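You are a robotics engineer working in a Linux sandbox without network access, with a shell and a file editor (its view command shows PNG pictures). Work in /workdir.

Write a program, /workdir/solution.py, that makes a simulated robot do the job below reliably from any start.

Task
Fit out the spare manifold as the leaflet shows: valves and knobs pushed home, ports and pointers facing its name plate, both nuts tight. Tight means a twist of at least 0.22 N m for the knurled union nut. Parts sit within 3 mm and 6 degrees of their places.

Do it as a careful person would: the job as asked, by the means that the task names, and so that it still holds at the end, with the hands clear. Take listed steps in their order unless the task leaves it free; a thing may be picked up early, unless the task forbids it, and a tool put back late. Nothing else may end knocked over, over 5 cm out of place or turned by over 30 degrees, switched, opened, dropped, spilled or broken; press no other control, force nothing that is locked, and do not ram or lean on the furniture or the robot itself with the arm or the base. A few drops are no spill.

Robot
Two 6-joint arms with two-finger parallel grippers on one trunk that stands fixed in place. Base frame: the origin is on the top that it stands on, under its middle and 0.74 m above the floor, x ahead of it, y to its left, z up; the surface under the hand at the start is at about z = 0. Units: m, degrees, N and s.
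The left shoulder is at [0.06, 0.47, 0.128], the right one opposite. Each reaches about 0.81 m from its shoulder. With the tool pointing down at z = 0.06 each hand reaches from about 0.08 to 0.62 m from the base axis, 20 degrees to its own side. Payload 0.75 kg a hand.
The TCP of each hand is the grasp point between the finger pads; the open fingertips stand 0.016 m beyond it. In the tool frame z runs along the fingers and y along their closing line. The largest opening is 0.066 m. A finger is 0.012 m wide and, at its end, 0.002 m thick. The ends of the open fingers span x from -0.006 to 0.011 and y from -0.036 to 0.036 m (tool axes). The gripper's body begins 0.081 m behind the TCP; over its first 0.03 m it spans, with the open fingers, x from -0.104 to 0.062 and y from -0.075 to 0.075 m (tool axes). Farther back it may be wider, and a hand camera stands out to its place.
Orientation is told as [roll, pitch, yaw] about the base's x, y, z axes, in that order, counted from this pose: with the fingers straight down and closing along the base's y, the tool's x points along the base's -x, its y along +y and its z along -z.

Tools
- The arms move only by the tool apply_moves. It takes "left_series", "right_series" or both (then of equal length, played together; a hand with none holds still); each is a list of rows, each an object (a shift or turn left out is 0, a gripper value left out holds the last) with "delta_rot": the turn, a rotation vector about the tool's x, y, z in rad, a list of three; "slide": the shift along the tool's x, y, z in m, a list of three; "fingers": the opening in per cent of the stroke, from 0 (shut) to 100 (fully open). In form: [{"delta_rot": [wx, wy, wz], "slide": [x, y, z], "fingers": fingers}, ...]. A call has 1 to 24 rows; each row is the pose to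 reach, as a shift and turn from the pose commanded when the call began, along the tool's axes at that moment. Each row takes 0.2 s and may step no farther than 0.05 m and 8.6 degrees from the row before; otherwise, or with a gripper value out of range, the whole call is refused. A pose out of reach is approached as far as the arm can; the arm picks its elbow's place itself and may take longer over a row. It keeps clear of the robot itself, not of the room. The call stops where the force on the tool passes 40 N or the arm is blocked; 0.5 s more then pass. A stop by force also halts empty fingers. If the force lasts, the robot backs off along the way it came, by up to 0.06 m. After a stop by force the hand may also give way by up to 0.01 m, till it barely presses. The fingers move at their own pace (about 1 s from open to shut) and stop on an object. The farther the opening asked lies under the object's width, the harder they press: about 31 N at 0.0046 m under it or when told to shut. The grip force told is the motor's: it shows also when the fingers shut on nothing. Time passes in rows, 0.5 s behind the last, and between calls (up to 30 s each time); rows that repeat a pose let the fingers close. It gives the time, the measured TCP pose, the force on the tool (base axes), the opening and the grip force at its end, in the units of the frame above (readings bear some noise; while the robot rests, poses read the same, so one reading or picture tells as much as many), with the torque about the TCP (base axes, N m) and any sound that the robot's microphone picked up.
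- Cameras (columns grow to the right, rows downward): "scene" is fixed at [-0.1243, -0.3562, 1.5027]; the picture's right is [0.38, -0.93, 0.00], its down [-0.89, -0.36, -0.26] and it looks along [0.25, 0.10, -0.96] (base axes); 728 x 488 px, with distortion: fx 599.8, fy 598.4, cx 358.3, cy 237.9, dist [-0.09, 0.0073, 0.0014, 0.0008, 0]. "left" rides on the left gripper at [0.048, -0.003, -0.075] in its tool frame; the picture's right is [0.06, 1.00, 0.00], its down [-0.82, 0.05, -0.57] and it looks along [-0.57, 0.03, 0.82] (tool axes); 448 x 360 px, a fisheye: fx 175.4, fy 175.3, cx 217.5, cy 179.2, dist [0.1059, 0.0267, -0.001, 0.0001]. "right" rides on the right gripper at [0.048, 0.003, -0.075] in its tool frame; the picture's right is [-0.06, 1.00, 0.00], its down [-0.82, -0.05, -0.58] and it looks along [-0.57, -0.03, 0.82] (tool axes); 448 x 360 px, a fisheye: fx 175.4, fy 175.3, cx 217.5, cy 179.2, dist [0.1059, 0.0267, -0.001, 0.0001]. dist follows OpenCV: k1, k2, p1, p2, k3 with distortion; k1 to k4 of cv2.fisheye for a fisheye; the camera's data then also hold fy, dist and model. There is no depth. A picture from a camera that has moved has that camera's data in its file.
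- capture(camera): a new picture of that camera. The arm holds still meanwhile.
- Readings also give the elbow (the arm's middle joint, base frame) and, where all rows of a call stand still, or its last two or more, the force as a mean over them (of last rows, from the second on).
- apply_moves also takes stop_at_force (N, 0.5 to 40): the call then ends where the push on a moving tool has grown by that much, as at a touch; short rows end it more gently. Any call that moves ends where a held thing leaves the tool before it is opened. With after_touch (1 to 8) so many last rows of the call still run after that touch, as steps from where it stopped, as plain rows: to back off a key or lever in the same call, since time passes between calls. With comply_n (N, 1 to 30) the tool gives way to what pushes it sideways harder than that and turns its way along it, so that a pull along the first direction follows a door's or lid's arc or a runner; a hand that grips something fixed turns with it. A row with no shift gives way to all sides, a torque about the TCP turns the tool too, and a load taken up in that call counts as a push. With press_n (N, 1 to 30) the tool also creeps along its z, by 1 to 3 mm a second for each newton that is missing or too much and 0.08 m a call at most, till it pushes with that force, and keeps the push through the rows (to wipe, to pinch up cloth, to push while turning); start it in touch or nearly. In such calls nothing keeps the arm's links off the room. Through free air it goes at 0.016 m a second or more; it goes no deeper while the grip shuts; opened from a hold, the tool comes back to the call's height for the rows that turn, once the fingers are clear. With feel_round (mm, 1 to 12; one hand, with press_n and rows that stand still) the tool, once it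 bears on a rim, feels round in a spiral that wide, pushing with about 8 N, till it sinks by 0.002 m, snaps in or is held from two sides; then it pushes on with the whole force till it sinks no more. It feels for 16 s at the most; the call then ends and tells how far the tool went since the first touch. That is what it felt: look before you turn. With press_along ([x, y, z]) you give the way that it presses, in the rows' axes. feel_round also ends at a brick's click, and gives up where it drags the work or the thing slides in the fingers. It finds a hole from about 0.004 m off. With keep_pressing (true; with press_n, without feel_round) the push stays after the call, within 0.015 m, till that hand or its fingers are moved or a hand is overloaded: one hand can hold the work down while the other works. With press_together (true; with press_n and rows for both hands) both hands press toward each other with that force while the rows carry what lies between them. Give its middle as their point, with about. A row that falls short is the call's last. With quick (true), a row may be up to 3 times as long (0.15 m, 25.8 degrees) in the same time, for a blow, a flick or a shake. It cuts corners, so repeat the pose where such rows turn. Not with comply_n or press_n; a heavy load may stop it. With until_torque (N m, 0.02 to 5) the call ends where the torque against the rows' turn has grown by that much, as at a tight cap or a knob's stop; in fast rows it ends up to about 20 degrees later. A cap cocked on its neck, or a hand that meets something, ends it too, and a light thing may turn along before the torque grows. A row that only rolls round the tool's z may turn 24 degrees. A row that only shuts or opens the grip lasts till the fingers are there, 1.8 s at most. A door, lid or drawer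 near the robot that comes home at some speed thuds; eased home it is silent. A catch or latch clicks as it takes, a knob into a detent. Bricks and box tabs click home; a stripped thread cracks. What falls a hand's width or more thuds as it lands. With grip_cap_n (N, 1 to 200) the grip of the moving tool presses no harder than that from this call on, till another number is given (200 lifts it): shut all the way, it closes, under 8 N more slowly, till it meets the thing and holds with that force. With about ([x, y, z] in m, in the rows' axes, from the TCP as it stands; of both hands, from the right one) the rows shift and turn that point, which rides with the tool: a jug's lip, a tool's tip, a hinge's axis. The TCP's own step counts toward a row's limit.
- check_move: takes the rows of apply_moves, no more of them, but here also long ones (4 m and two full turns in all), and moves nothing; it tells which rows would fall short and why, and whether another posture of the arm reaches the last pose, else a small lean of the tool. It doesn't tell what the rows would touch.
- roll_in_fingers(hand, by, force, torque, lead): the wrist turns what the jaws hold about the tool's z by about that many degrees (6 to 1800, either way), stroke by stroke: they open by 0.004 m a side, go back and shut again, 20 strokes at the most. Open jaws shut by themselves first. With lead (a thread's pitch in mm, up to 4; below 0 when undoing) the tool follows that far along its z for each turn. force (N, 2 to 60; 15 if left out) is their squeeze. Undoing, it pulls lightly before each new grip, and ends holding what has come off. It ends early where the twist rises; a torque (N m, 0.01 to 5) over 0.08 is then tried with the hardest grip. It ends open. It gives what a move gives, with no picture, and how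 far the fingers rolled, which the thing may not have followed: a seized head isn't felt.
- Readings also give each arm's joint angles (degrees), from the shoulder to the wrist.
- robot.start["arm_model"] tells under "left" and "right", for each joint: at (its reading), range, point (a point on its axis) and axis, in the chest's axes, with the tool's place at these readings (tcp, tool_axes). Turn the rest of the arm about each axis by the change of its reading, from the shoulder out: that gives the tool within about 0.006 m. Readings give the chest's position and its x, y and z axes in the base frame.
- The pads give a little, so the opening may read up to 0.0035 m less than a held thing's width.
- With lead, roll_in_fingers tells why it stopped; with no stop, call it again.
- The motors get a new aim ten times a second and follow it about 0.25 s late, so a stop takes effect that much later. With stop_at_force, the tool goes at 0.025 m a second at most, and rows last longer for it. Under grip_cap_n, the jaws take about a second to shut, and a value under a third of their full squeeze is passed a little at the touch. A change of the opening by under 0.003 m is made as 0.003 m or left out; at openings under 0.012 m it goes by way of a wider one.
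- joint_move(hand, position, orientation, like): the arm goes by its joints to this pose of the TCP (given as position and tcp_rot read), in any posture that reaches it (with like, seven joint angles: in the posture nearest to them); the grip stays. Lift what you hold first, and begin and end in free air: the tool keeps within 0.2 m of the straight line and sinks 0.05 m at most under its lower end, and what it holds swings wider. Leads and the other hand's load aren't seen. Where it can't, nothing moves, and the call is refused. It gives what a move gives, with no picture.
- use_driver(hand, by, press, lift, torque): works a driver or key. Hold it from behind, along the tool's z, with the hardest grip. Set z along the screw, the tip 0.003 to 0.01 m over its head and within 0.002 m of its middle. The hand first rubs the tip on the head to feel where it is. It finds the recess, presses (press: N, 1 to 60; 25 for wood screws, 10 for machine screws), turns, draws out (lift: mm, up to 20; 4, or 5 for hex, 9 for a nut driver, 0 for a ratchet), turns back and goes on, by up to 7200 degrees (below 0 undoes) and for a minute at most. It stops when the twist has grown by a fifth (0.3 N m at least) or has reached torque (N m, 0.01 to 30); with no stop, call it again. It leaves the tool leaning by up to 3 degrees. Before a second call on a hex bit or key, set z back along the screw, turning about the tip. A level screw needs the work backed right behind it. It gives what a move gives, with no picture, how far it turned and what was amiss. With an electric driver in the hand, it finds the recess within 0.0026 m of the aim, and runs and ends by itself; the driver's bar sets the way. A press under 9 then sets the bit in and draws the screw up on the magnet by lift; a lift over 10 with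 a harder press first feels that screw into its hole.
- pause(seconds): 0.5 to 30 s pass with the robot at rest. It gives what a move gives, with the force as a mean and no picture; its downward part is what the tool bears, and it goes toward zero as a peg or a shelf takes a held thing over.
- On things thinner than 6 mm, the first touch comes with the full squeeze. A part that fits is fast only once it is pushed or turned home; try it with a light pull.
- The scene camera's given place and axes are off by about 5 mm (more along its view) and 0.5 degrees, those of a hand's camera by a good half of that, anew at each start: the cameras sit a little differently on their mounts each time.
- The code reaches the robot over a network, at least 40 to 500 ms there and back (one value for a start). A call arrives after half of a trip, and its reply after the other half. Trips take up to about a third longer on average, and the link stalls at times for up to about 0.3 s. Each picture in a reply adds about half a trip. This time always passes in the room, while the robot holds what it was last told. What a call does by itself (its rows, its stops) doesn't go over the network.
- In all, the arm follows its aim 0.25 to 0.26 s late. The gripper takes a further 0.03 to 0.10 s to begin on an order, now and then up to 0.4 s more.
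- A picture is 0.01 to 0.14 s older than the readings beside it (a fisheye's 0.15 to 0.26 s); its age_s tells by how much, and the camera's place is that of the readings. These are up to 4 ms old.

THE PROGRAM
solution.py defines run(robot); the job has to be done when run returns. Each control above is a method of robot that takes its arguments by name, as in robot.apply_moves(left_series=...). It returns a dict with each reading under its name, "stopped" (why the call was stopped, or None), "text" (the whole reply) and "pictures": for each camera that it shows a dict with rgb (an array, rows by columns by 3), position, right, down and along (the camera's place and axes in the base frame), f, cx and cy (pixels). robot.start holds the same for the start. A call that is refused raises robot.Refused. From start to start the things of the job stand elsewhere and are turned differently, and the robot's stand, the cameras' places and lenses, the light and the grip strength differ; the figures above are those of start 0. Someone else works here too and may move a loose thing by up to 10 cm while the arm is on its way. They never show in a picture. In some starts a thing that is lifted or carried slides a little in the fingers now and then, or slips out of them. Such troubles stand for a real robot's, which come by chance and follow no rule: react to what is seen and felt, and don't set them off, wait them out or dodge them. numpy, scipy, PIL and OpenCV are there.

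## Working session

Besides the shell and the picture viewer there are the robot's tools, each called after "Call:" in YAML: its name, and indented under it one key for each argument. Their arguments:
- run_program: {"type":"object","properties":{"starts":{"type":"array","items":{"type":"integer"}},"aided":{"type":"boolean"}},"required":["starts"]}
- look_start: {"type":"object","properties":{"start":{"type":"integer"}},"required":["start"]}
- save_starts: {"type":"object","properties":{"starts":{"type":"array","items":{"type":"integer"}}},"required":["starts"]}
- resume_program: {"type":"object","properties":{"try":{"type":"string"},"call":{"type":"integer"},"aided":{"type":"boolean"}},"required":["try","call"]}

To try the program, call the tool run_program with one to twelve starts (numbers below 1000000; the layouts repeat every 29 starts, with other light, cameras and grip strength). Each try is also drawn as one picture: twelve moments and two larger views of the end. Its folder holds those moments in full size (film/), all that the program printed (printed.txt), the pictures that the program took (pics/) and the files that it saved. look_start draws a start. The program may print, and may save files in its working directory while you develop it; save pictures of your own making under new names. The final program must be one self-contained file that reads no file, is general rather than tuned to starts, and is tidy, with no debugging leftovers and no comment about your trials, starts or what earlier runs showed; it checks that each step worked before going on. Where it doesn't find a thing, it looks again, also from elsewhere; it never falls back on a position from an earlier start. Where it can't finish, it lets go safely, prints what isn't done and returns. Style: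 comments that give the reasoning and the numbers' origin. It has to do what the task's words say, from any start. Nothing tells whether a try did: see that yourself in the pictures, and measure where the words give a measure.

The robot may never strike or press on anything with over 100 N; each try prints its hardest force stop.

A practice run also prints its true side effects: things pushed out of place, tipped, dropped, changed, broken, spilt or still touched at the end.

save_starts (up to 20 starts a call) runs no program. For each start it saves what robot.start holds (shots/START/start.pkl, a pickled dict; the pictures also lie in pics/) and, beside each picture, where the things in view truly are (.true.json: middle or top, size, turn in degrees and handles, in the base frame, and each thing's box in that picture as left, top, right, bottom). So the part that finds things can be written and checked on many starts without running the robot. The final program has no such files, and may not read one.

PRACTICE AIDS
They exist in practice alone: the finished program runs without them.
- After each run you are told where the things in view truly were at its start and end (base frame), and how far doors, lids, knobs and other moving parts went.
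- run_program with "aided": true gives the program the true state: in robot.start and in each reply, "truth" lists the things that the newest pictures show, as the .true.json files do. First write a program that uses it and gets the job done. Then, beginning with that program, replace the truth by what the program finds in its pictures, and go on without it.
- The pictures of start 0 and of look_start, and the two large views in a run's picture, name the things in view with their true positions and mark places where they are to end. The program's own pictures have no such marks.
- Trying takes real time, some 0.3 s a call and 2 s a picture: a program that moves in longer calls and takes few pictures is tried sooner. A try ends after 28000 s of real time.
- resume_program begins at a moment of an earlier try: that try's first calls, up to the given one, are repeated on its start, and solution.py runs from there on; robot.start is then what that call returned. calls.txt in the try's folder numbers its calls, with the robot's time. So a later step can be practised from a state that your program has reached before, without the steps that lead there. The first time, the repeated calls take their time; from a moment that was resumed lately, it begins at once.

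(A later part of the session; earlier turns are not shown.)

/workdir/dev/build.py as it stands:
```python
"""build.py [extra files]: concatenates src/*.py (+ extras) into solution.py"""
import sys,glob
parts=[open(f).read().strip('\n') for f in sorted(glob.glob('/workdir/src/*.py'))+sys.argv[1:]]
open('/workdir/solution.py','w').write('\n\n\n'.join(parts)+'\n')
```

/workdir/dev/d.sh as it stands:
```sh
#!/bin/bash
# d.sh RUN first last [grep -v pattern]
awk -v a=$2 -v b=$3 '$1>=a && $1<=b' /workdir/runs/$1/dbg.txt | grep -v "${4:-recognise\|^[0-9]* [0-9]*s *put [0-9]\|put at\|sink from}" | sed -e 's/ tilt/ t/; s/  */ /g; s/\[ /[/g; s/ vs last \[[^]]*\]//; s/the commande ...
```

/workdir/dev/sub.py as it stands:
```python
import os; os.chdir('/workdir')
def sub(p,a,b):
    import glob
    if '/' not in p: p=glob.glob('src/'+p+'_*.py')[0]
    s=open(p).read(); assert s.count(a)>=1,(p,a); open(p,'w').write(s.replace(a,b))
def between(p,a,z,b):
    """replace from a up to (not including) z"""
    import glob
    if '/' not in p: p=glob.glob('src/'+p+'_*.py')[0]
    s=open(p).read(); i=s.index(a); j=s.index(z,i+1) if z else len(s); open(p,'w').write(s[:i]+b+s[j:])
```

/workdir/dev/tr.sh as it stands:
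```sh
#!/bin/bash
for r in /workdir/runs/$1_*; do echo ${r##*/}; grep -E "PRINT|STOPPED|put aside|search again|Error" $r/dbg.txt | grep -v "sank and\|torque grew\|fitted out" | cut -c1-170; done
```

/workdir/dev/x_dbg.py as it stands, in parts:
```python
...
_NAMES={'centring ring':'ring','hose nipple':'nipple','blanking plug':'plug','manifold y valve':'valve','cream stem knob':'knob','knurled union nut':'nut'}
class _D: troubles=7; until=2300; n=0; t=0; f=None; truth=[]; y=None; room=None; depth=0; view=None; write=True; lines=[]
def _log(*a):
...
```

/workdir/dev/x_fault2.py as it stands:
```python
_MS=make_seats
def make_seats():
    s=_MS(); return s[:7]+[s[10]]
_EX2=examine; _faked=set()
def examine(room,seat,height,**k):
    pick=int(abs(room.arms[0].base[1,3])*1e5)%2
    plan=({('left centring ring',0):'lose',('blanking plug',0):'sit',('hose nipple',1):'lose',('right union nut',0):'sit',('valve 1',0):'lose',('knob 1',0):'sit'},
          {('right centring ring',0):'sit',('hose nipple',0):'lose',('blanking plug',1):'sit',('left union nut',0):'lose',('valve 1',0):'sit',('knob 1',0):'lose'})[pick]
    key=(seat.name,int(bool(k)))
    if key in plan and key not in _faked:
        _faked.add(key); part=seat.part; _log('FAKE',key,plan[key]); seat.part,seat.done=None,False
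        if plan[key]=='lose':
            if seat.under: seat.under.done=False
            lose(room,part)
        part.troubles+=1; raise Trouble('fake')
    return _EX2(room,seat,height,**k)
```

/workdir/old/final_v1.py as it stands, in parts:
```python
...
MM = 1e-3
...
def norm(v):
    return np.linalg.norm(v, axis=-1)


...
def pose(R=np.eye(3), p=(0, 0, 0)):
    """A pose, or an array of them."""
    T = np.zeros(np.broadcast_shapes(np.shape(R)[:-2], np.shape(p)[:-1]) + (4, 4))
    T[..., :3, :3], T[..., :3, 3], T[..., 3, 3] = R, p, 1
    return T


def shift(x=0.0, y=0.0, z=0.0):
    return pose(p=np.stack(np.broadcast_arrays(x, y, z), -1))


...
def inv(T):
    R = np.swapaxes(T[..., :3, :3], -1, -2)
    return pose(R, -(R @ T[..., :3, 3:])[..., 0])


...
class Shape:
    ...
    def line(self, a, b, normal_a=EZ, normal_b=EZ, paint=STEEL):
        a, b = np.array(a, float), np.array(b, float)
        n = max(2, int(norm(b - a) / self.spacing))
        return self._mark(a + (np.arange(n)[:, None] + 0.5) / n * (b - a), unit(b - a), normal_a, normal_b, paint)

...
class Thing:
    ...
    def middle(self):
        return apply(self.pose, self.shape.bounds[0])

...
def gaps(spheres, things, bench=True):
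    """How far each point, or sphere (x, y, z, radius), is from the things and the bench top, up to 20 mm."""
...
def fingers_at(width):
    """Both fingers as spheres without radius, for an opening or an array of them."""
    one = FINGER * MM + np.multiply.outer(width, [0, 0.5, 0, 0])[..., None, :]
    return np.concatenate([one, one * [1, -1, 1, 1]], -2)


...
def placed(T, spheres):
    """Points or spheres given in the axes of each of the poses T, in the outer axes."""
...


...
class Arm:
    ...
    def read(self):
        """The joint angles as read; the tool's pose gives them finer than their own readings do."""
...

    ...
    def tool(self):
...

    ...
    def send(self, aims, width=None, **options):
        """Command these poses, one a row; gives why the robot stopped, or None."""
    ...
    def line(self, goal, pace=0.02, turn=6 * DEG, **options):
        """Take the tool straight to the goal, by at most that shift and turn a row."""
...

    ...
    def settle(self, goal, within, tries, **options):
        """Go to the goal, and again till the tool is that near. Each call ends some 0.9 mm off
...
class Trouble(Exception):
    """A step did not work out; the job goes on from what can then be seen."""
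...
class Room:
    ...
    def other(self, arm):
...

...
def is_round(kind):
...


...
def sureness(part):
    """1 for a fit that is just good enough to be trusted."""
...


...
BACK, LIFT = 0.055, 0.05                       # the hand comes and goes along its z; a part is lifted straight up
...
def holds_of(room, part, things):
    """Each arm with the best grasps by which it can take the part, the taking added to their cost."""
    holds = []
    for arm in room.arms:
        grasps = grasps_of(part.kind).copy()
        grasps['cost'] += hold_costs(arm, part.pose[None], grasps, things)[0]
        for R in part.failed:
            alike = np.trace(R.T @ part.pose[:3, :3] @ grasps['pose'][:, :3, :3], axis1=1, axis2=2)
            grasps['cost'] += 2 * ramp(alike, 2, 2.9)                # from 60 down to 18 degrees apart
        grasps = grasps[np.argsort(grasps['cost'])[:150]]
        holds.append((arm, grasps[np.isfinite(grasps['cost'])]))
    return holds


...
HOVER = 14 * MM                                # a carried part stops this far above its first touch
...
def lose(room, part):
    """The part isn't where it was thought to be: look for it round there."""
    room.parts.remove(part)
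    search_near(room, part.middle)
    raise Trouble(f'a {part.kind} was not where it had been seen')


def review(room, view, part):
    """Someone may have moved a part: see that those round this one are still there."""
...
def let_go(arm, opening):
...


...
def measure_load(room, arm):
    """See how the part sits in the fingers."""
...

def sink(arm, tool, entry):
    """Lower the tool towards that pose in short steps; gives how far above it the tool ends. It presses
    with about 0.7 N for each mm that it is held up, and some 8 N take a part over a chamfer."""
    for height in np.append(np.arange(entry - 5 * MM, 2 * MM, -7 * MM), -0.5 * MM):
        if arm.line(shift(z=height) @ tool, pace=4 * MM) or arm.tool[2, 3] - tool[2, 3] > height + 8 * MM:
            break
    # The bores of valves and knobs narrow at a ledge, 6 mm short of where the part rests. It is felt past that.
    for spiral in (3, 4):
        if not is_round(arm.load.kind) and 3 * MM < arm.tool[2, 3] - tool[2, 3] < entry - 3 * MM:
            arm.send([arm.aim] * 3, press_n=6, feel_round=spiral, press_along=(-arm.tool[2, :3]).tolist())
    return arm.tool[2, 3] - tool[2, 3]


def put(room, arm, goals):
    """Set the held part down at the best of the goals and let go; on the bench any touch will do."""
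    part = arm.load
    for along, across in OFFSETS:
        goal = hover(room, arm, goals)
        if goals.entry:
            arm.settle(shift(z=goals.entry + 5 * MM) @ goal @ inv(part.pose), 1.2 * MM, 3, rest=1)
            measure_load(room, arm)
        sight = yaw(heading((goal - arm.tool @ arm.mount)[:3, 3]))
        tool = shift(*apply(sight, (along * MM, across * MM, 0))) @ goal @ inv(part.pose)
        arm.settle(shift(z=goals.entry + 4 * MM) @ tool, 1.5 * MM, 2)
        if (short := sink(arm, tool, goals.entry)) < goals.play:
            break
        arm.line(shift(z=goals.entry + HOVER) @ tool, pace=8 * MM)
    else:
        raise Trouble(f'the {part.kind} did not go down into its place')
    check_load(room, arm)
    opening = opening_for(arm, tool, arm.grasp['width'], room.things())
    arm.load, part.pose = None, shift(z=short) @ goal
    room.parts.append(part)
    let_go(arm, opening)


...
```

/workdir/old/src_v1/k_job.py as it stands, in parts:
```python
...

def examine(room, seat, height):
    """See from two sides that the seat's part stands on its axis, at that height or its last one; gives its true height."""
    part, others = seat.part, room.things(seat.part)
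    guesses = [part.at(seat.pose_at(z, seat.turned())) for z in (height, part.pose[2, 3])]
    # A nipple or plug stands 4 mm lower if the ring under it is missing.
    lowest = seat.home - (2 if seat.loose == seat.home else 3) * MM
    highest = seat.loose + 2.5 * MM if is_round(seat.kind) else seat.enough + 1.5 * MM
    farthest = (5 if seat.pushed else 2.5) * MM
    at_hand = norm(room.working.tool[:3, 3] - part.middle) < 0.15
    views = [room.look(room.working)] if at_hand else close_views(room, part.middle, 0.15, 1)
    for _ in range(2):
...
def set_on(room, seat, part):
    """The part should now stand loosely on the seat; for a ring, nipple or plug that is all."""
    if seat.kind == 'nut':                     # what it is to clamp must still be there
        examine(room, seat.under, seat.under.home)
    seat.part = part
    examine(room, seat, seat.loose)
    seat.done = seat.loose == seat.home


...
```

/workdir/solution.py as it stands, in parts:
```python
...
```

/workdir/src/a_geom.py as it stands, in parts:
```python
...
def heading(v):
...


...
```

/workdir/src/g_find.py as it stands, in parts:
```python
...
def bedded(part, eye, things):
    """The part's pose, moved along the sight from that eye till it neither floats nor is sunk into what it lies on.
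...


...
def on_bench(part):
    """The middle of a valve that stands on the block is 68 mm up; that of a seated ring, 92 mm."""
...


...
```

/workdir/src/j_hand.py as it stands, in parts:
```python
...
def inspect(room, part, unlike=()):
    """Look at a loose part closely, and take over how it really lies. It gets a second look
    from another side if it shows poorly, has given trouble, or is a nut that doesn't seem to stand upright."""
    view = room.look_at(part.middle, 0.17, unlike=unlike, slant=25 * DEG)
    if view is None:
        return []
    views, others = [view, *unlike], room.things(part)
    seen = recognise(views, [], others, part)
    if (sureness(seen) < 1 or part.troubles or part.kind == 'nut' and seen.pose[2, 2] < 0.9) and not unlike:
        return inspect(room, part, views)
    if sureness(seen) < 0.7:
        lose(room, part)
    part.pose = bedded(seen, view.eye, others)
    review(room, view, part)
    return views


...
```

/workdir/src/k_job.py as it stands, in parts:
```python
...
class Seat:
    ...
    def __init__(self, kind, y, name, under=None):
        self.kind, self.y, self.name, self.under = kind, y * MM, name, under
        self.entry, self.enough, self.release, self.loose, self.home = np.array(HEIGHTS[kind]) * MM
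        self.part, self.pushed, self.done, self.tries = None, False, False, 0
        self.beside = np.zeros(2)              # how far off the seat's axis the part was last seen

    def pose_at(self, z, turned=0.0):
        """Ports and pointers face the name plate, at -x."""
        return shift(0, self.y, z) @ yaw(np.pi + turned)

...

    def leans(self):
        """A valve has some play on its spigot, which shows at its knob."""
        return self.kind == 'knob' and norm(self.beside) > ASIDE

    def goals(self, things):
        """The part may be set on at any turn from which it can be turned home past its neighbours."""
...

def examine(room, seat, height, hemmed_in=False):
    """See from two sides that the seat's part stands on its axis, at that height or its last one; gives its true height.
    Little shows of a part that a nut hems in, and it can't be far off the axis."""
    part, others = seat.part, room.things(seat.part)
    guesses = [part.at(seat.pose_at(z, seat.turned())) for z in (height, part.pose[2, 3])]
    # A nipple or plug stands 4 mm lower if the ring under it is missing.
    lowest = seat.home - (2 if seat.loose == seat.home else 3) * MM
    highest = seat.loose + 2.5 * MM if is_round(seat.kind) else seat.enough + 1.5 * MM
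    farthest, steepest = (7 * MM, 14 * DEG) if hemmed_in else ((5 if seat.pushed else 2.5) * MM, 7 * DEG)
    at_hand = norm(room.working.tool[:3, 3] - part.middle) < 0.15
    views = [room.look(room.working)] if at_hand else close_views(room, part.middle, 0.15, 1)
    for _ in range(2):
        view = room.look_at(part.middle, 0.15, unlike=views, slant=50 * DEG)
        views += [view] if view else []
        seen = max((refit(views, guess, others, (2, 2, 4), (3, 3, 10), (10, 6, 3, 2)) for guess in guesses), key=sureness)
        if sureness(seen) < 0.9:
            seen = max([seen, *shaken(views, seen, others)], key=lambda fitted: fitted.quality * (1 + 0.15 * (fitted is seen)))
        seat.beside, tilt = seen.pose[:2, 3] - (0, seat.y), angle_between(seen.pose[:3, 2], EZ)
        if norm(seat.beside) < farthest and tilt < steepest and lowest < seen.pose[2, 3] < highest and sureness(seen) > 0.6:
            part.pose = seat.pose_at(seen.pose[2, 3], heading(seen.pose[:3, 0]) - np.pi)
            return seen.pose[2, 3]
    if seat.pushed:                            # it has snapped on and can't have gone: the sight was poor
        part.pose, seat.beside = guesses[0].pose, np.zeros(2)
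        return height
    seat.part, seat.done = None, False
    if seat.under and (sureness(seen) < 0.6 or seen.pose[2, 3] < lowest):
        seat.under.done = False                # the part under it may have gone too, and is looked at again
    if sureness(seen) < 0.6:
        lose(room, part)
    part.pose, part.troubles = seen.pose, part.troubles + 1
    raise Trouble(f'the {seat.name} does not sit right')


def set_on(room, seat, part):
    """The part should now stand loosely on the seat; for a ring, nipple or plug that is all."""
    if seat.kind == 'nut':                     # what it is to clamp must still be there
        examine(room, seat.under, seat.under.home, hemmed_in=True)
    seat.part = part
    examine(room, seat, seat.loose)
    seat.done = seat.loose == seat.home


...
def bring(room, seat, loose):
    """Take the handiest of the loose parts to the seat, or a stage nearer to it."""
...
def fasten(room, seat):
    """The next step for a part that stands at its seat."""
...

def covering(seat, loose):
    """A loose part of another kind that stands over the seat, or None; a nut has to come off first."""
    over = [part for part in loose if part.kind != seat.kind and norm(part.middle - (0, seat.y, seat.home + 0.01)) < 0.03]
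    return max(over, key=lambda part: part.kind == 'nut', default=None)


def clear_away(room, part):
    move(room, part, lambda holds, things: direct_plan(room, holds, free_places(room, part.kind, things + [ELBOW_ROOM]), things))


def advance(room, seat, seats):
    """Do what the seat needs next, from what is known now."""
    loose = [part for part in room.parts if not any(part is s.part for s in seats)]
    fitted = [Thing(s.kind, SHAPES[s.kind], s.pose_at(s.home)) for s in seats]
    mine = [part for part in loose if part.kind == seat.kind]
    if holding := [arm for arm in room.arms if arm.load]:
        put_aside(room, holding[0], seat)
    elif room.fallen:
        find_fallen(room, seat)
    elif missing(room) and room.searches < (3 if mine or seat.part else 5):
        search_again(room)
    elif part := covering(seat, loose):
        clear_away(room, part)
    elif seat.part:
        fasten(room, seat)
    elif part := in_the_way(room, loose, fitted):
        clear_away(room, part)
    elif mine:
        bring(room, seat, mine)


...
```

```bash
cd /workdir; cp old/final_v1.py solution.py; mkdir -p old/src_v2a; cp src/*.py old/src_v2a/; cat > /tmp/e.py <<'E'
from sub import *
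between('j','def sink(','def put(','''def sink(arm, tool, entry):
    """Lower the tool towards that pose in short steps; gives how far above it the tool ends. It presses
    with about 0.7 N for each mm that it is held up, and some 8 N take a part over a chamfer."""
    aim = tool
    for height in np.append(np.arange(entry - 5 * MM, 2 * MM, -7 * MM), -0.5 * MM):
        if arm.line(shift(z=height) @ aim, pace=4 * MM) or arm.tool[2, 3] - tool[2, 3] > height + 8 * MM:
            break
        if height > 20 * MM:                   # while nothing guides a nut yet, the arm's sideways drift is taken out
            aim = shift(*0.6 * np.clip((tool - arm.tool)[:2, 3], -2 * MM, 2 * MM)) @ aim
    # A nut may catch on the port's rim, and a valve or knob at a ledge in its bore, 3 to 6 mm short. It is felt past that.
    for spiral in (3, 4):
        if 3 * MM < arm.tool[2, 3] - tool[2, 3] < min(entry - 3 * MM, 12 * MM):
            arm.send([arm.aim] * 3, press_n=6, feel_round=spiral, press_along=(-arm.tool[2, :3]).tolist())
    return arm.tool[2, 3] - tool[2, 3]


''')
sub('j','''            arm.settle(shift(z=goals.entry + 5 * MM) @ goal @ inv(part.pose), 1.2 * MM, 3, rest=1)
''','''            # Seen from any nearer, a red plug would merge with the red ring behind it.
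            gap = HOVER if is_round(part.kind) else 5 * MM
            arm.settle(shift(z=goals.entry + gap) @ goal @ inv(part.pose), 1.2 * MM, 3, rest=1)
''')
sub('j','''    part.pose = bedded(seen, view.eye, others)
''','''    part.pose = bedded(seen, view.eye, others) if on_bench(seen) else seen.pose
''')
sub('j','''    room.parts.remove(part)
    arm.load, arm.grasp, arm.sight, part.failed = part, grasp, None, []
    part.pose = inv(arm.tool) @ part.pose
    arm.line(shift(z=LIFT) @ arm.tool, pace=10 * MM, rest=1)
    measure_load(room, arm)
''','''    in_hand = inv(arm.tool) @ part.pose
    if arm.line(shift(z=LIFT) @ arm.tool, pace=10 * MM, rest=1):
        let_go(arm, opening)
        raise Trouble(f'the {part.kind} is held fast')
    room.parts.remove(part)
    arm.load, arm.grasp, arm.sight, part.pose, part.failed = part, grasp, None, in_hand, []
    measure_load(room, arm)
''')
sub('i','''        for R in part.failed:
''','''        if not on_bench(part):                 # the shut fingers must not take hold of its seat as well
            grasps['cost'][gaps(placed(part.pose @ grasps['pose'], fingers_at(grasps['width'])), things).min(1) < 0] = np.inf
        for R in part.failed:
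''')
sub('k','''        self.beside = np.zeros(2)              # how far off the seat's axis the part was last seen
''','''        self.beside = np.zeros(2)              # how far off the seat's axis the part was last seen
        self.unsettled = False                 # whether a mishap here may have dislodged the part under it
        self.looked_again = False              # whether a part that seemed to sit wrongly has had its second look
''')
sub('k','''    def leans(self):
''','''    def lies_under(self, part):
        return not on_bench(part) and norm(part.middle[:2] - (0, self.y)) < 0.03

    def leans(self):
''')
sub('k','def examine(room, seat, height, hemmed_in=False):','def examine(room, seat, height):')
sub('k','''    """See from two sides that the seat's part stands on its axis, at that height or its last one; gives its true height.
    Little shows of a part that a nut hems in, and it can't be far off the axis."""
''','''    """See from two sides that the seat's part stands on its axis, at that height or its last one; gives its true height."""
''')
sub('k','''    farthest, steepest = (7''','''    # Little shows of a part that a nut hems in, and it can't be far off the axis.
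    hemmed_in = any(other.kind == 'nut' and seat.lies_under(other) for other in others)
    farthest, steepest = (7''')
sub('k','''    seat.part, seat.done = None, False
    if seat.under and (sureness(seen) < 0.6 or seen.pose[2, 3] < lowest):
        seat.under.done = False                # the part under it may have gone too, and is looked at again
''','''    seat.part, seat.done = None, False
    seat.unsettled = bool(seat.under) and (sureness(seen) < 0.6 or seen.pose[2, 3] < lowest)
''')
sub('k','''        examine(room, seat.under, seat.under.home, hemmed_in=True)
    seat.part = part
''','''        examine(room, seat.under, seat.under.home)
    seat.part = part
''')
between('k','def covering(','def clear_away(','')
sub('k','''def advance(room, seat, seats):''','''def uncover(room, seat, over):
    """Deal with the loose parts that stand over the seat. One of its own kind may sit right after all, so by turns
    it is looked at again and set on anew; otherwise the topmost is cleared away, and that is a nut if there is one."""
    own = [part for part in over if part.kind == seat.kind and not seat.part]
    seat.looked_again = not seat.looked_again
    if own and seat.looked_again:
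        set_on(room, seat, own[0])
    elif own and len(over) == 1 and not seat.unsettled:
        bring(room, seat, own)
    else:
        clear_away(room, max(over, key=lambda part: (part.kind == 'nut', part.middle[2])))


def advance(room, seat, seats):''')
sub('k','''    elif part := covering(seat, loose):
        clear_away(room, part)
    elif seat.part:
        fasten(room, seat)
''','''    elif over := [part for part in loose if seat.lies_under(part)]:
        uncover(room, seat, over)
    elif seat.part:
        fasten(room, seat)
    elif seat.unsettled:
        seat.unsettled = seat.under.done = False
''')
E
cd dev; python -c "import sys; sys.path.insert(0,'.'); exec(open('/tmp/e.py').read())"; cd ..; sed -n '/^def examine/,/^def move/p' src/k_job.py
```

```text
def examine(room, seat, height):
    """See from two sides that the seat's part stands on its axis, at that height or its last one; gives its true height."""
    part, others = seat.part, room.things(seat.part)
    guesses = [part.at(seat.pose_at(z, seat.turned())) for z in (height, part.pose[2, 3])]
    # A nipple or plug stands 4 mm lower if the ring under it is missing.
    lowest = seat.home - (2 if seat.loose == seat.home else 3) * MM
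    highest = seat.loose + 2.5 * MM if is_round(seat.kind) else seat.enough + 1.5 * MM
    # Little shows of a part that a nut hems in, and it can't be far off the axis.
    hemmed_in = any(other.kind == 'nut' and seat.lies_under(other) for other in others)
    farthest, steepest = (7 * MM, 14 * DEG) if hemmed_in else ((5 if seat.pushed else 2.5) * MM, 7 * DEG)
    at_hand = norm(room.working.tool[:3, 3] - part.middle) < 0.15
    views = [room.look(room.working)] if at_hand else close_views(room, part.middle, 0.15, 1)
    for _ in range(2):
        view = room.look_at(part.middle, 0.15, unlike=views, slant=50 * DEG)
        views += [view] if view else []
        seen = max((refit(views, guess, others, (2, 2, 4), (3, 3, 10), (10, 6, 3, 2)) for guess in guesses), key=sureness)
        if sureness(seen) < 0.9:
            seen = max([seen, *shaken(views, seen, others)], key=lambda fitted: fitted.quality * (1 + 0.15 * (fitted is seen)))
        seat.beside, tilt = seen.pose[:2, 3] - (0, seat.y), angle_between(seen.pose[:3, 2], EZ)
        if norm(seat.beside) < farthest and tilt < steepest and lowest < seen.pose[2, 3] < highest and sureness(seen) > 0.6:
            part.pose = seat.pose_at(seen.pose[2, 3], heading(seen.pose[:3, 0]) - np.pi)
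            return seen.pose[2, 3]
    if seat.pushed:                            # it has snapped on and can't have gone: the sight was poor
        part.pose, seat.beside = guesses[0].pose, np.zeros(2)
        return height
    seat.part, seat.done = None, False
    seat.unsettled = bool(seat.under) and (sureness(seen) < 0.6 or seen.pose[2, 3] < lowest)
    if sureness(seen) < 0.6:
        lose(room, part)
    part.pose, part.troubles = seen.pose, part.troubles + 1
    raise Trouble(f'the {seat.name} does not sit right')


def set_on(room, seat, part):
    """The part should now stand loosely on the seat; for a ring, nipple or plug that is all."""
    if seat.kind == 'nut':                     # what it is to clamp must still be there
        examine(room, seat.under, seat.under.home)
    seat.part = part
    examine(room, seat, seat.loose)
    seat.done = seat.loose == seat.home


def move(room, part, planner):
```

```bash
cd /workdir; grep -h STOPPED runs/0[23]*/dbg.txt | sed 's/.*STOPPED //; s/row [0-9]*/row N/; s/(left hand)\|(right hand)//; s/[0-9.]\+/N/g' | cut -c1-150 | sort | uniq -c | sort -rn | head -20
```

```text
    161 stopped in row N : it sank and bears again, or is held from two sides; the commanded pose is now the measured one
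    120 stopped in row N : the torque grew by the amount asked; the commanded pose is now the measured one
     27 stopped in row N : the force on the tool passed its limit at N N (the readings are from after the stop); the commanded pose is now the measured one
      6 stopped in row N : the held thing left the tool; the commanded pose is now the measured one
```

```bash
cd /workdir; cat > /tmp/e.py <<'E'
from sub import *
sub('j','''    if arm.line(shift(z=LIFT) @ arm.tool, pace=10 * MM, rest=1):
''','''    stopped = arm.line(shift(z=LIFT) @ arm.tool, pace=10 * MM, rest=1)
    if stopped and 'left the tool' not in stopped:
''')
sub('k','''            part.pose = seat.pose_at(seen.pose[2, 3], heading(seen.pose[:3, 0]) - np.pi)
''','''            part.pose = seat.pose_at(seen.pose[2, 3], heading(seen.pose[:3, 0]) - np.pi)
            seat.unsettled = seat.looked_again = False
''')
sub('k','''        clear_away(room, max(over, key=lambda part: (part.kind == 'nut', part.middle[2])))
''','''        room.searches = 0                      # it may hide a part that is missing
        clear_away(room, max(over, key=lambda part: (part.kind == 'nut', part.middle[2])))
''')
sub('dev/x_fault2.py',"key=(seat.name,int(bool(k)))","key=(seat.name,int(seat.kind in('nipple','plug') and any(o.kind=='nut' and seat.lies_under(o) for o in room.parts)))")
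sub('dev/x_fault2.py',"if seat.under: seat.under.done=False","seat.unsettled=bool(seat.under)")
E
cd dev; python -c "import sys; sys.path.insert(0,'.'); exec(open('/tmp/e.py').read())"; cd ..; python dev/build.py dev/x_dbg.py dev/x_fault2.py && sed -i 's/troubles=7; until=2300/troubles=18; until=2600/' solution.py && python -c "import ast;ast.parse(open('solution.py').read())"; cat dev/both.sh
```

```text
#!/bin/bash
# both.sh script: runs it on the even and odd layouts in parallel
export OMP_NUM_THREADS=1; cd /workdir/dev
python $1 /tmp/p1 $(seq 0 2 28) > /tmp/o1 2>&1 &  python $1 /tmp/p2 $(seq 1 2 27) > /tmp/o2 2>&1; wait; sort -n /tmp/o1 /tmp/o2
python - <<'E'
from lib import *
if os.path.exists('/tmp/p1'):
    a=[pickle.load(open(f,'rb')) for f in ('/tmp/p1','/tmp/p2')]; ims=a[0][0]+a[1][0]; names=a[0][1]+a[1][1]
    if ims: tile(ims[:48],8,(190,190),names=names)
    os.remove('/tmp/p1')
E
```

Call:
run_program:
  starts: [308,309,310,311,312,313]
  aided: true

```text
start 308: the program ran to its end; ended at 863 s after 491 calls; force stops 0; side effects: none; picture: runs/038_start308/film.png
truly, at the start (base frame, m): centring ring middle [0.387, 0.035, 0.006], turned 176.0 degrees; hose nipple middle [0.348, 0.344, 0.023], turned 79.0 degrees; centring ring middle [0.09, 0.307, 0.006], turned -94.0 degrees; blanking plug middle [0.465, -0.014, 0.02], turned 29.0 degrees; manifold y valve middle [0.152, -0.325, 0.018], turned -137.0 degrees; cream stem knob middle [0.447, 0.07, 0.012], turned -96.0 degrees; manifold y valve middle [0.458, -0.443, 0.015], turned -113.0 degrees; cream stem knob middle [0.154, 0.017, 0.012], turned -18.0 degrees; manifold y valve middle [0.378, -0.05, 0.015], turned 144.0 degrees; cream stem knob middle [0.383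, 0.094, 0.013], turned -87.0 degrees; manifold y valve middle [0.388, -0.175, 0.015], turned 15.0 degrees; cream stem knob middle [0.545, 0.167, 0.013], turned 3.0 degrees; knurled union nut middle [0.593, 0.27, 0.013], turned 120.0 degrees; knurled union nut middle [0.164, 0.126, 0.013], turned 164.0 degrees; fittings board middle [0.335, 0.27, 0.015], turned -90.0 degrees; valve board middle [0.284, -0.328, 0.011], turned -88.0 degrees
truly, at the end (base frame, m): hose nipple middle [0.28, 0.142, 0.114], turned -59.0 degrees; blanking plug middle [0.28, -0.182, 0.114], turned 42.0 degrees; manifold y valve middle [0.152, -0.325, 0.018], turned -137.0 degrees; cream stem knob middle [0.274, 0.077, 0.143], turned -91.0 degrees; manifold y valve middle [0.458, -0.443, 0.015], turned -113.0 degrees; cream stem knob middle [0.154, 0.017, 0.012], turned -18.0 degrees; manifold y valve middle [0.378, -0.05, 0.015], turned 144.0 degrees; cream stem knob middle [0.383, 0.094, 0.013], turned -87.0 degrees; manifold y valve middle [0.261, 0.077, 0.105], turned -91.0 degrees; cream stem knob middle [0.545, 0.167, 0.013], turned 3.0 degrees; knurled union nut middle [0.28, 0.142, 0.092], turned 76.0 degrees; knurled union nut middle [0.28, -0.182, 0.092], turned 137.0 degrees; black thumb nut middle [0.285, 0.506, 0.124], turned -90.0 degrees; red clamp bar middle [0.285, 0.55, 0.109], turned -90.0 degrees; black thumb nut middle [0.285, 0.594, 0.124], turned -90.0 degrees; clear trap hood middle [0.285, 0.55, 0.068], turned -90.0 degrees
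7 troubles; The manifold is fitted out.; t 863 cpu 72 s, 324 MB

start 309: the program ran to its end; ended at 1015 s after 582 calls; force stops 0; side effects: none; picture: runs/038_start309/film.png
truly, at the start (base frame, m): centring ring middle [0.024, 0.121, 0.006], turned -171.0 degrees; hose nipple middle [0.366, -0.055, 0.02], turned -180.0 degrees; centring ring middle [0.27, 0.209, 0.012], turned -69.0 degrees; blanking plug middle [0.465, 0.044, 0.02], turned -172.0 degrees; manifold y valve middle [0.361, -0.579, 0.015], turned -114.0 degrees; cream stem knob middle [0.205, 0.198, 0.018], turned 166.0 degrees; manifold y valve middle [0.214, -0.333, 0.018], turned 174.0 degrees; cream stem knob middle [0.399, -0.14, 0.012], turned -95.0 degrees; manifold y valve middle [0.099, -0.253, 0.015], turned 45.0 degrees; cream stem knob middle [0.1, 0.018, 0.012], turned -110.0 degrees; manifold y valve middle [0.382, -0.413, 0.021], turned 95.0 degrees; cream stem knob middle [0.462, -0.092, 0.012], turned -174.0 degrees; knurled union nut middle [0.446, 0.337, 0.013], turned -98.0 degrees; knurled union nut middle [0.405, 0.023, 0.013], turned -31.0 degrees; fittings board middle [0.321, 0.173, 0.015], turned -89.0 degrees; new cartridge middle [0.275, 0.3, 0.028], turned -90.0 degrees
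truly, at the end (base frame, m): hose nipple middle [0.28, 0.042, 0.114], turned -166.0 degrees; blanking plug middle [0.28, -0.282, 0.114], turned 174.0 degrees; manifold y valve middle [0.361, -0.579, 0.015], turned -114.0 degrees; cream stem knob middle [0.274, -0.025, 0.143], turned -90.0 degrees; manifold y valve middle [0.214, -0.333, 0.018], turned 174.0 degrees; cream stem knob middle [0.399, -0.14, 0.012], turned -95.0 degrees; manifold y valve middle [0.261, -0.024, 0.105], turned -90.0 degrees; cream stem knob middle [0.1, 0.018, 0.012], turned -110.0 degrees; manifold y valve middle [0.382, -0.413, 0.021], turned 95.0 degrees; cream stem knob middle [0.462, -0.092, 0.012], turned -174.0 degrees; knurled union nut middle [0.28, 0.042, 0.092], turned 24.0 degrees; knurled union nut middle [0.28, -0.282, 0.092], turned -59.0 degrees; black thumb nut middle [0.285, 0.494, 0.124], turned -90.0 degrees; black thumb nut middle [0.285, 0.406, 0.124], turned -90.0 degrees; red clamp bar middle [0.285, 0.45, 0.109], turned -90.0 degrees; clear trap hood middle [0.285, 0.45, 0.068], turned -90.0 degrees
7 troubles; The manifold is fitted out.; t 1015 cpu 131 s, 301 MB

start 310: the program ran to its end; ended at 812 s after 493 calls; force stops 0; side effects: none; picture: runs/038_start310/film.png
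truly, at the start (base frame, m): centring ring middle [0.073, 0.139, 0.006], turned 19.0 degrees; hose nipple middle [0.545, 0.102, 0.02], turned 89.0 degrees; centring ring middle [0.23, 0.197, 0.006], turned 134.0 degrees; blanking plug middle [0.196, -0.103, 0.02], turned -39.0 degrees; manifold y valve middle [0.213, -0.193, 0.018], turned 160.0 degrees; cream stem knob middle [0.433, -0.062, 0.012], turned 27.0 degrees; manifold y valve middle [0.04, -0.221, 0.015], turned 136.0 degrees; cream stem knob middle [0.383, 0.274, 0.012], turned 7.0 degrees; manifold y valve middle [0.343, -0.324, 0.017], turned 62.0 degrees; cream stem knob middle [0.352, -0.023, 0.012], turned 66.0 degrees; manifold y valve middle [0.434, -0.196, 0.015], turned -15.0 degrees; cream stem knob middle [0.442, 0.014, 0.013], turned 62.0 degrees; knurled union nut middle [0.086, -0.078, 0.013], turned 75.0 degrees; knurled union nut middle [0.115, 0.061, 0.013], turned -64.0 degrees; black thumb nut middle [0.285, 0.444, 0.124], turned -90.0 degrees; red clamp bar middle [0.285, 0.4, 0.109], turned -90.0 degrees
truly, at the end (base frame, m): centring ring middle [0.28, -0.332, 0.092], turned -57.0 degrees; hose nipple middle [0.28, -0.008, 0.114], turned 40.0 degrees; centring ring middle [0.28, -0.008, 0.092], turned 169.0 degrees; blanking plug middle [0.28, -0.332, 0.114], turned -120.0 degrees; manifold y valve middle [0.213, -0.193, 0.018], turned 160.0 degrees; cream stem knob middle [0.433, -0.062, 0.012], turned 27.0 degrees; manifold y valve middle [0.04, -0.221, 0.015], turned 136.0 degrees; cream stem knob middle [0.383, 0.274, 0.012], turned 7.0 degrees; manifold y valve middle [0.261, -0.074, 0.105], turned -90.0 degrees; cream stem knob middle [0.274, -0.074, 0.143], turned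 -91.0 degrees; manifold y valve middle [0.434, -0.196, 0.015], turned -15.0 degrees; cream stem knob middle [0.442, 0.014, 0.013], turned 62.0 degrees; knurled union nut middle [0.28, -0.332, 0.092], turned 166.0 degrees; knurled union nut middle [0.28, -0.008, 0.092], turned -31.0 degrees; black thumb nut middle [0.285, 0.444, 0.124], turned -90.0 degrees; red clamp bar middle [0.285, 0.4, 0.109], turned -90.0 degrees
6 troubles; The manifold is fitted out.; t 812 cpu 72 s, 280 MB

start 311: the program ran to its end; ended at 1290 s after 628 calls; force stops 0; side effects: none; picture: runs/038_start311/film.png
truly, at the start (base frame, m): centring ring middle [0.165, 0.363, 0.006], turned 3.0 degrees; hose nipple middle [0.049, 0.144, 0.02], turned 42.0 degrees; centring ring middle [0.557, 0.245, 0.006], turned 128.0 degrees; blanking plug middle [0.357, 0.178, 0.02], turned 74.0 degrees; manifold y valve middle [0.41, -0.356, 0.021], turned -105.0 degrees; cream stem knob middle [0.412, 0.173, 0.012], turned 177.0 degrees; manifold y valve middle [0.201, -0.078, 0.016], turned -174.0 degrees; cream stem knob middle [0.368, -0.015, 0.012], turned -126.0 degrees; manifold y valve middle [0.163, -0.288, 0.015], turned 85.0 degrees; cream stem knob middle [0.446, 0.059, 0.012], turned -92.0 degrees; manifold y valve middle [0.378, -0.137, 0.015], turned -152.0 degrees; cream stem knob middle [0.135, 0.186, 0.012], turned -1.0 degrees; knurled union nut middle [0.363, 0.103, 0.013], turned -91.0 degrees; knurled union nut middle [0.147, 0.045, 0.013], turned -88.0 degrees; fittings board middle [0.335, 0.27, 0.015], turned -90.0 degrees; new cartridge middle [0.275, 0.4, 0.028], turned -90.0 degrees
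truly, at the end (base frame, m): hose nipple middle [0.28, 0.143, 0.114], turned -137.0 degrees; blanking plug middle [0.28, -0.183, 0.114], turned 160.0 degrees; manifold y valve middle [0.41, -0.356, 0.021], turned -105.0 degrees; cream stem knob middle [0.412, 0.173, 0.012], turned 177.0 degrees; manifold y valve middle [0.201, -0.078, 0.016], turned -174.0 degrees; cream stem knob middle [0.368, -0.015, 0.012], turned -126.0 degrees; manifold y valve middle [0.163, -0.288, 0.015], turned 85.0 degrees; cream stem knob middle [0.446, 0.059, 0.012], turned -92.0 degrees; manifold y valve middle [0.261, 0.076, 0.105], turned -90.0 degrees; cream stem knob middle [0.273, 0.076, 0.143], turned -90.0 degrees; knurled union nut middle [0.28, 0.142, 0.092], turned -92.0 degrees; knurled union nut middle [0.28, -0.182, 0.092], turned 161.0 degrees; black thumb nut middle [0.285, 0.506, 0.124], turned -90.0 degrees; red clamp bar middle [0.285, 0.55, 0.109], turned -90.0 degrees; black thumb nut middle [0.285, 0.594, 0.124], turned -90.0 degrees; clear trap hood middle [0.285, 0.55, 0.068], turned -90.0 degrees
9 troubles; The manifold is fitted out.; t 1290 cpu 107 s, 523 MB

start 312: the program ran to its end; ended at 898 s after 468 calls; force stops 0; side effects: none; picture: runs/038_start312/film.png
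truly, at the start (base frame, m): centring ring middle [0.076, 0.243, 0.006], turned 81.0 degrees; hose nipple middle [0.378, 0.064, 0.02], turned 16.0 degrees; centring ring middle [0.333, -0.004, 0.007], turned -84.0 degrees; blanking plug middle [0.187, -0.06, 0.02], turned 86.0 degrees; manifold y valve middle [0.319, -0.2, 0.045], turned -159.0 degrees; cream stem knob middle [0.154, 0.131, 0.012], turned -147.0 degrees; manifold y valve middle [0.334, -0.568, 0.015], turned -12.0 degrees; cream stem knob middle [0.289, 0.104, 0.012], turned 1.0 degrees; manifold y valve middle [0.397, -0.362, 0.021], turned 167.0 degrees; cream stem knob middle [0.349, 0.329, 0.012], turned 62.0 degrees; manifold y valve middle [0.192, -0.193, 0.015], turned -98.0 degrees; cream stem knob middle [0.36, -0.079, 0.012], turned 151.0 degrees; knurled union nut middle [0.149, 0.055, 0.013], turned 31.0 degrees; knurled union nut middle [0.469, -0.022, 0.013], turned -31.0 degrees; fittings board middle [0.335, 0.17, 0.015], turned -90.0 degrees; new cartridge middle [0.275, 0.3, 0.028], turned -90.0 degrees
truly, at the end (base frame, m): hose nipple middle [0.279, 0.043, 0.114], turned -45.0 degrees; blanking plug middle [0.28, -0.282, 0.114], turned 131.0 degrees; manifold y valve middle [0.261, -0.024, 0.105], turned -92.0 degrees; cream stem knob middle [0.154, 0.131, 0.012], turned -147.0 degrees; manifold y valve middle [0.334, -0.568, 0.015], turned -12.0 degrees; cream stem knob middle [0.197, 0.271, 0.012], turned 143.0 degrees; manifold y valve middle [0.397, -0.362, 0.021], turned 167.0 degrees; cream stem knob middle [0.349, 0.329, 0.012], turned 62.0 degrees; manifold y valve middle [0.192, -0.193, 0.015], turned -98.0 degrees; cream stem knob middle [0.274, -0.025,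 0.143], turned -91.0 degrees; knurled union nut middle [0.28, 0.042, 0.092], turned 18.0 degrees; knurled union nut middle [0.28, -0.282, 0.092], turned -44.0 degrees; black thumb nut middle [0.285, 0.494, 0.124], turned -90.0 degrees; black thumb nut middle [0.285, 0.406, 0.124], turned -90.0 degrees; red clamp bar middle [0.285, 0.45, 0.109], turned -90.0 degrees; clear trap hood middle [0.285, 0.45, 0.068], turned -90.0 degrees
6 troubles; The manifold is fitted out.; t 898 cpu 82 s, 292 MB

start 313: the program ran to its end; ended at 495 s after 294 calls; force stops 0; side effects: none; picture: runs/038_start313/film.png
truly, at the start (base frame, m): centring ring middle [0.091, 0.165, 0.006], turned -157.0 degrees; hose nipple middle [0.609, 0.183, 0.02], turned -131.0 degrees; centring ring middle [0.123, 0.068, 0.006], turned 53.0 degrees; blanking plug middle [0.478, 0.082, 0.02], turned -28.0 degrees; manifold y valve middle [0.412, -0.253, 0.015], turned -92.0 degrees; cream stem knob middle [0.202, 0.153, 0.02], turned -146.0 degrees; manifold y valve middle [0.255, -0.492, 0.02], turned -13.0 degrees; cream stem knob middle [0.505, 0.226, 0.012], turned -156.0 degrees; manifold y valve middle [0.425, -0.13, 0.015], turned -27.0 degrees; cream stem knob middle [0.415, -0.022, 0.012], turned -177.0 degrees; manifold y valve middle [0.31, -0.354, 0.02], turned 148.0 degrees; cream stem knob middle [0.367, 0.093, 0.012], turned -36.0 degrees; knurled union nut middle [0.147, 0.347, 0.013], turned -174.0 degrees; knurled union nut middle [0.416, 0.051, 0.013], turned 9.0 degrees; fittings board middle [0.333, 0.226, 0.015], turned -90.0 degrees; new cartridge middle [0.275, 0.35, 0.028], turned -90.0 degrees
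truly, at the end (base frame, m): centring ring middle [0.28, 0.092, 0.092], turned -128.0 degrees; hose nipple middle [0.703, 0.209, 0.02], turned -134.0 degrees; centring ring middle [0.28, -0.232, 0.092], turned 84.0 degrees; blanking plug middle [0.28, -0.232, 0.114], turned -165.0 degrees; manifold y valve middle [0.412, -0.253, 0.015], turned -92.0 degrees; cream stem knob middle [0.202, 0.153, 0.02], turned -146.0 degrees; manifold y valve middle [0.255, -0.492, 0.02], turned -13.0 degrees; cream stem knob middle [0.505, 0.226, 0.012], turned -156.0 degrees; manifold y valve middle [0.425, -0.13, 0.015], turned -27.0 degrees; cream stem knob middle [0.415, -0.022, 0.012], turned -177.0 degrees; manifold y valve middle [0.31, -0.354, 0.02], turned 148.0 degrees; cream stem knob middle [0.367, 0.093, 0.012], turned -36.0 degrees; knurled union nut middle [0.147, 0.347, 0.013], turned -174.0 degrees; knurled union nut middle [0.416, 0.051, 0.013], turned 9.0 degrees; black thumb nut middle [0.285, 0.456, 0.124], turned -90.0 degrees; black thumb nut middle [0.285, 0.544, 0.124], turned -90.0 degrees
capture(camera=camera)['pictures'][camera]
           ~~~~~~~~~~~~~~~~~~^^^^^^^^^^^^^^^
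  File "solution.py", line 2386, in f
    if len(_said)>=_D.troubles or _D.t>_D.until: raise SystemError('capped')
                                                 ^^^^^^^^^^^^^^^^^^^^^^^^^^^
SystemError: capped

17 troubles; blanking plug: fake; t 495 cpu 80 s, 311 MB
```

```bash
cd /workdir; cp old/final_v1.py solution.py; W=190 dev/d.sh 038_start313 140 300 'anchor\|closed in\|sink from\|HEARD' | awk '!(/recognise/ && c++>14)' | head -60; dev/tr.sh 038 | grep -v "fake\|was not where" | head -40
```

```text
140 recognise ring[-0.4 161.5 92.3] t1 hd30 s1.54(e0.80) err[-0.4 -0.5 0.3] tt0 ty-128
140 search done; missing [] cpu 61
140 PRINT left centring ring: a ring was not where it had been seen
143 examine left centring ring z92.0 xy [-0.5 -0.2] ring[-0.5 161.9 92. ] t1 hd180 s1.49(e0.79) err[-0.5 -0.1 0. ] tt0 ty-128 2
143 == bring right centring ring
145 recognise ring[-156.8 138. 6.5] t1 hd-0 s1.72(e0.85) err[0.2 -0. 0.5] tt0 ty53
145 take right ring[-157. 137.9 6.1] t1 hd-0 s1.37(e0.81) err[-0. -0.1 0.1] tt0 ty53 band [0. 0. 0.] lean 0 cost 0.4 toolz [-0. -0. -1.]
150 last look ring[-157.7 137.9 5.5] t0 hd0 s1.79(e0.86) err[-0.7 -0.1 -0.5] tt0 ty53
155 held w24.5 vs plan [0.2 0.3 -2.6 0.2 -0.9 -0.1] ring[-158.4 139.2 56.9] t1 hd0 s1.61(e0.79) err[-1.4 -0.8 -1.1] tt1 ty53 
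155 put 24
158 held w24.5 vs plan [0.2 0.3 -2.6 0.2 -0.9 -0.1] ring[0.2 -161.2 110. ] t0 hd30 s1.52(e0.70) err[-0.8 -0.2 1. ] tt1 ty83 
160 held w24.5 vs plan [0.2 0.3 -2.6 0.2 -0.9 -0.1] ring[-0. -161.7 109.9] t0 hd30 s1.51(e0.69) err[-1. 0.3 0.9] tt1 ty83 
162 sunk [0.2 0.1 1.7] F [1.4 1.4 16.7] w24.5
167 examine right centring ring z92.2 xy [-0.3 0.8] ring[-0.3 -161.3 92.2] t2 hd-180 s1.61(e0.81) err[-0.3 0.7 0.2] tt0 ty84 2
167 == bring hose nipple
170 recognise nipple[343.4 256.9 20. ] t1 hd3 s1.24(e0.60) err[-62.6 -17.1 0. ] tt0 ty-134
170 take left nipple[343.3 256.9 20.3] t1 hd3 s1.25(e0.59) err[-62.7 -17.1 0.3] tt0 ty-134 band [0. 0. 25.] lean 30 cost 0.5 toolz [0.5 -0.1 -0.9]
173 LOSE nipple[343.3 256.9 20.3] t1 hd3 s1.25(e0.59) err[-79.7 -22.1 0.3] tt0 ty-134
173 forget nipple[343.3 256.9 20.3] t1 hd3 s1.25(e0.59) err[-79.7 -22.1 0.3] tt0 ty-134
180 recognise nipple[342.3 252.9 22.7] t11 hd3 s0.23(e0.11) err[-80.7 -26.1 2.7] tt0 ty-134
180 recognise nipple[423.5 280.5 20.8] t1 hd-26 s0.91(e0.43) err[0.5 1.5 0.8] tt0 ty-134
180 recognise nipple[253.7 148.9 15.8] t100 hd74 s0.56(e0.26) err[-169.3 -130.1 -4.2] tt0 ty-134
180 recognise nipple[423.3 280.5 20.9] t1 hd-8 s0.92(e0.43) err[0.3 1.5 0.9] tt0 ty-134
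180 recognise nipple[476.8 313.4 10.4] t101 hd-111 s0.55(e0.26) err[53.8 34.4 -9.6] tt0 ty-134
180 recognise nipple[252.7 195.1 12.6] t101 hd-92 s0.42(e0.22) err[-170.3 -83.9 -7.4] tt0 ty-134
180 recognise nipple[423.5 280.5 20.8] t1 hd-28 s0.90(e0.43) err[0.5 1.5 0.8] tt0 ty-134
180 recognise nipple[260.9 107.6 23.4] t145 hd75 s0.72(e0.35) err[-162.1 -171.4 3.4] tt0 ty-134
180 recognise nipple[183.3 115.9 15.3] t100 hd138 s0.42(e0.21) err[-239.7 -163.1 -4.7] tt0 ty-134
180 recognise nipple[259.8 424. 33.5] t1 hd0 s0.64(e0.31) err[-163.2 145. 13.5] tt0 ty-134
186 recognise nipple[423.5 280.1 20.4] t1 hd-8 s1.21(e0.58) err[0.5 1.1 0.4] tt0 ty-134
186 search done; missing [] cpu 74
186 PRINT hose nipple: a nipple was not where it had been seen
186 == bring hose nipple
188 recognise nipple[424.5 280. 20.4] t1 hd-8 s1.29(e0.62) err[1.5 1. 0.4] tt0 ty-134
188 PRINT hose nipple: no hand can take the nipple and set it down
188 == bring hose nipple
193 PRINT hose nipple: no hand can take the nipple and set it down
193 == bring hose nipple
199 PRINT hose nipple: no hand can take the nipple and set it down
199 == bring hose nipple
205 PRINT hose nipple: no hand can take the nipple and set it down
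205 == bring hose nipple
211 PRINT hose nipple: no hand can take the nipple and set it down
211 == bring hose nipple
217 PRINT hose nipple: no hand can take the nipple and set it down
217 == bring hose nipple
223 PRINT hose nipple: no hand can take the nipple and set it down
223 == bring hose nipple
229 PRINT hose nipple: no hand can take the nipple and set it down
229 == bring hose nipple
235 PRINT hose nipple: no hand can take the nipple and set it down
235 == bring hose nipple
241 PRINT hose nipple: no hand can take the nipple and set it down
241 == bring hose nipple
247 PRINT hose nipple: no hand can take the nipple and set it down
247 == bring hose nipple
253 PRINT hose nipple: no hand can take the nipple and set it down
253 == bring hose nipple
259 PRINT hose nipple: no hand can take the nipple and set it down
259 == bring hose nipple
038_start308
038_start309
516 909s PRINT knob 1: the knob did not go down into its place
516 909s == put aside
038_start310
038_start311
272 538s PRINT left centring ring: the left centring ring does not sit right
277 548s PRINT left centring ring: the left centring ring does not sit right
038_start312
038_start313
72 142s == search again
188 328s PRINT hose nipple: no hand can take the nipple and set it down
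193 333s PRINT hose nipple: no hand can take the nipple and set it down
199 343s PRINT hose nipple: no hand can take the nipple and set it down
205 353s PRINT hose nipple: no hand can take the nipple and set it down
211 362s PRINT hose nipple: no hand can take the nipple and set it down
217 372s PRINT hose nipple: no hand can take the nipple and set it down
223 382s PRINT hose nipple: no hand can take the nipple and set it down
229 391s PRINT hose nipple: no hand can take the nipple and set it down
235 401s PRINT hose nipple: no hand can take the nipple and set it down
241 411s PRINT hose nipple: no hand can take the nipple and set it down
247 420s PRINT hose nipple: no hand can take the nipple and set it down
253 430s PRINT hose nipple: no hand can take the nipple and set it down
259 440s PRINT hose nipple: no hand can take the nipple and set it down
265 450s PRINT hose nipple: no hand can take the nipple and set it down
271 459s PRINT hose nipple: no hand can take the nipple and set it down
    if len(_said)>=_D.troubles or _D.t>_D.until: raise SystemError('capped')
SystemError: capped
```

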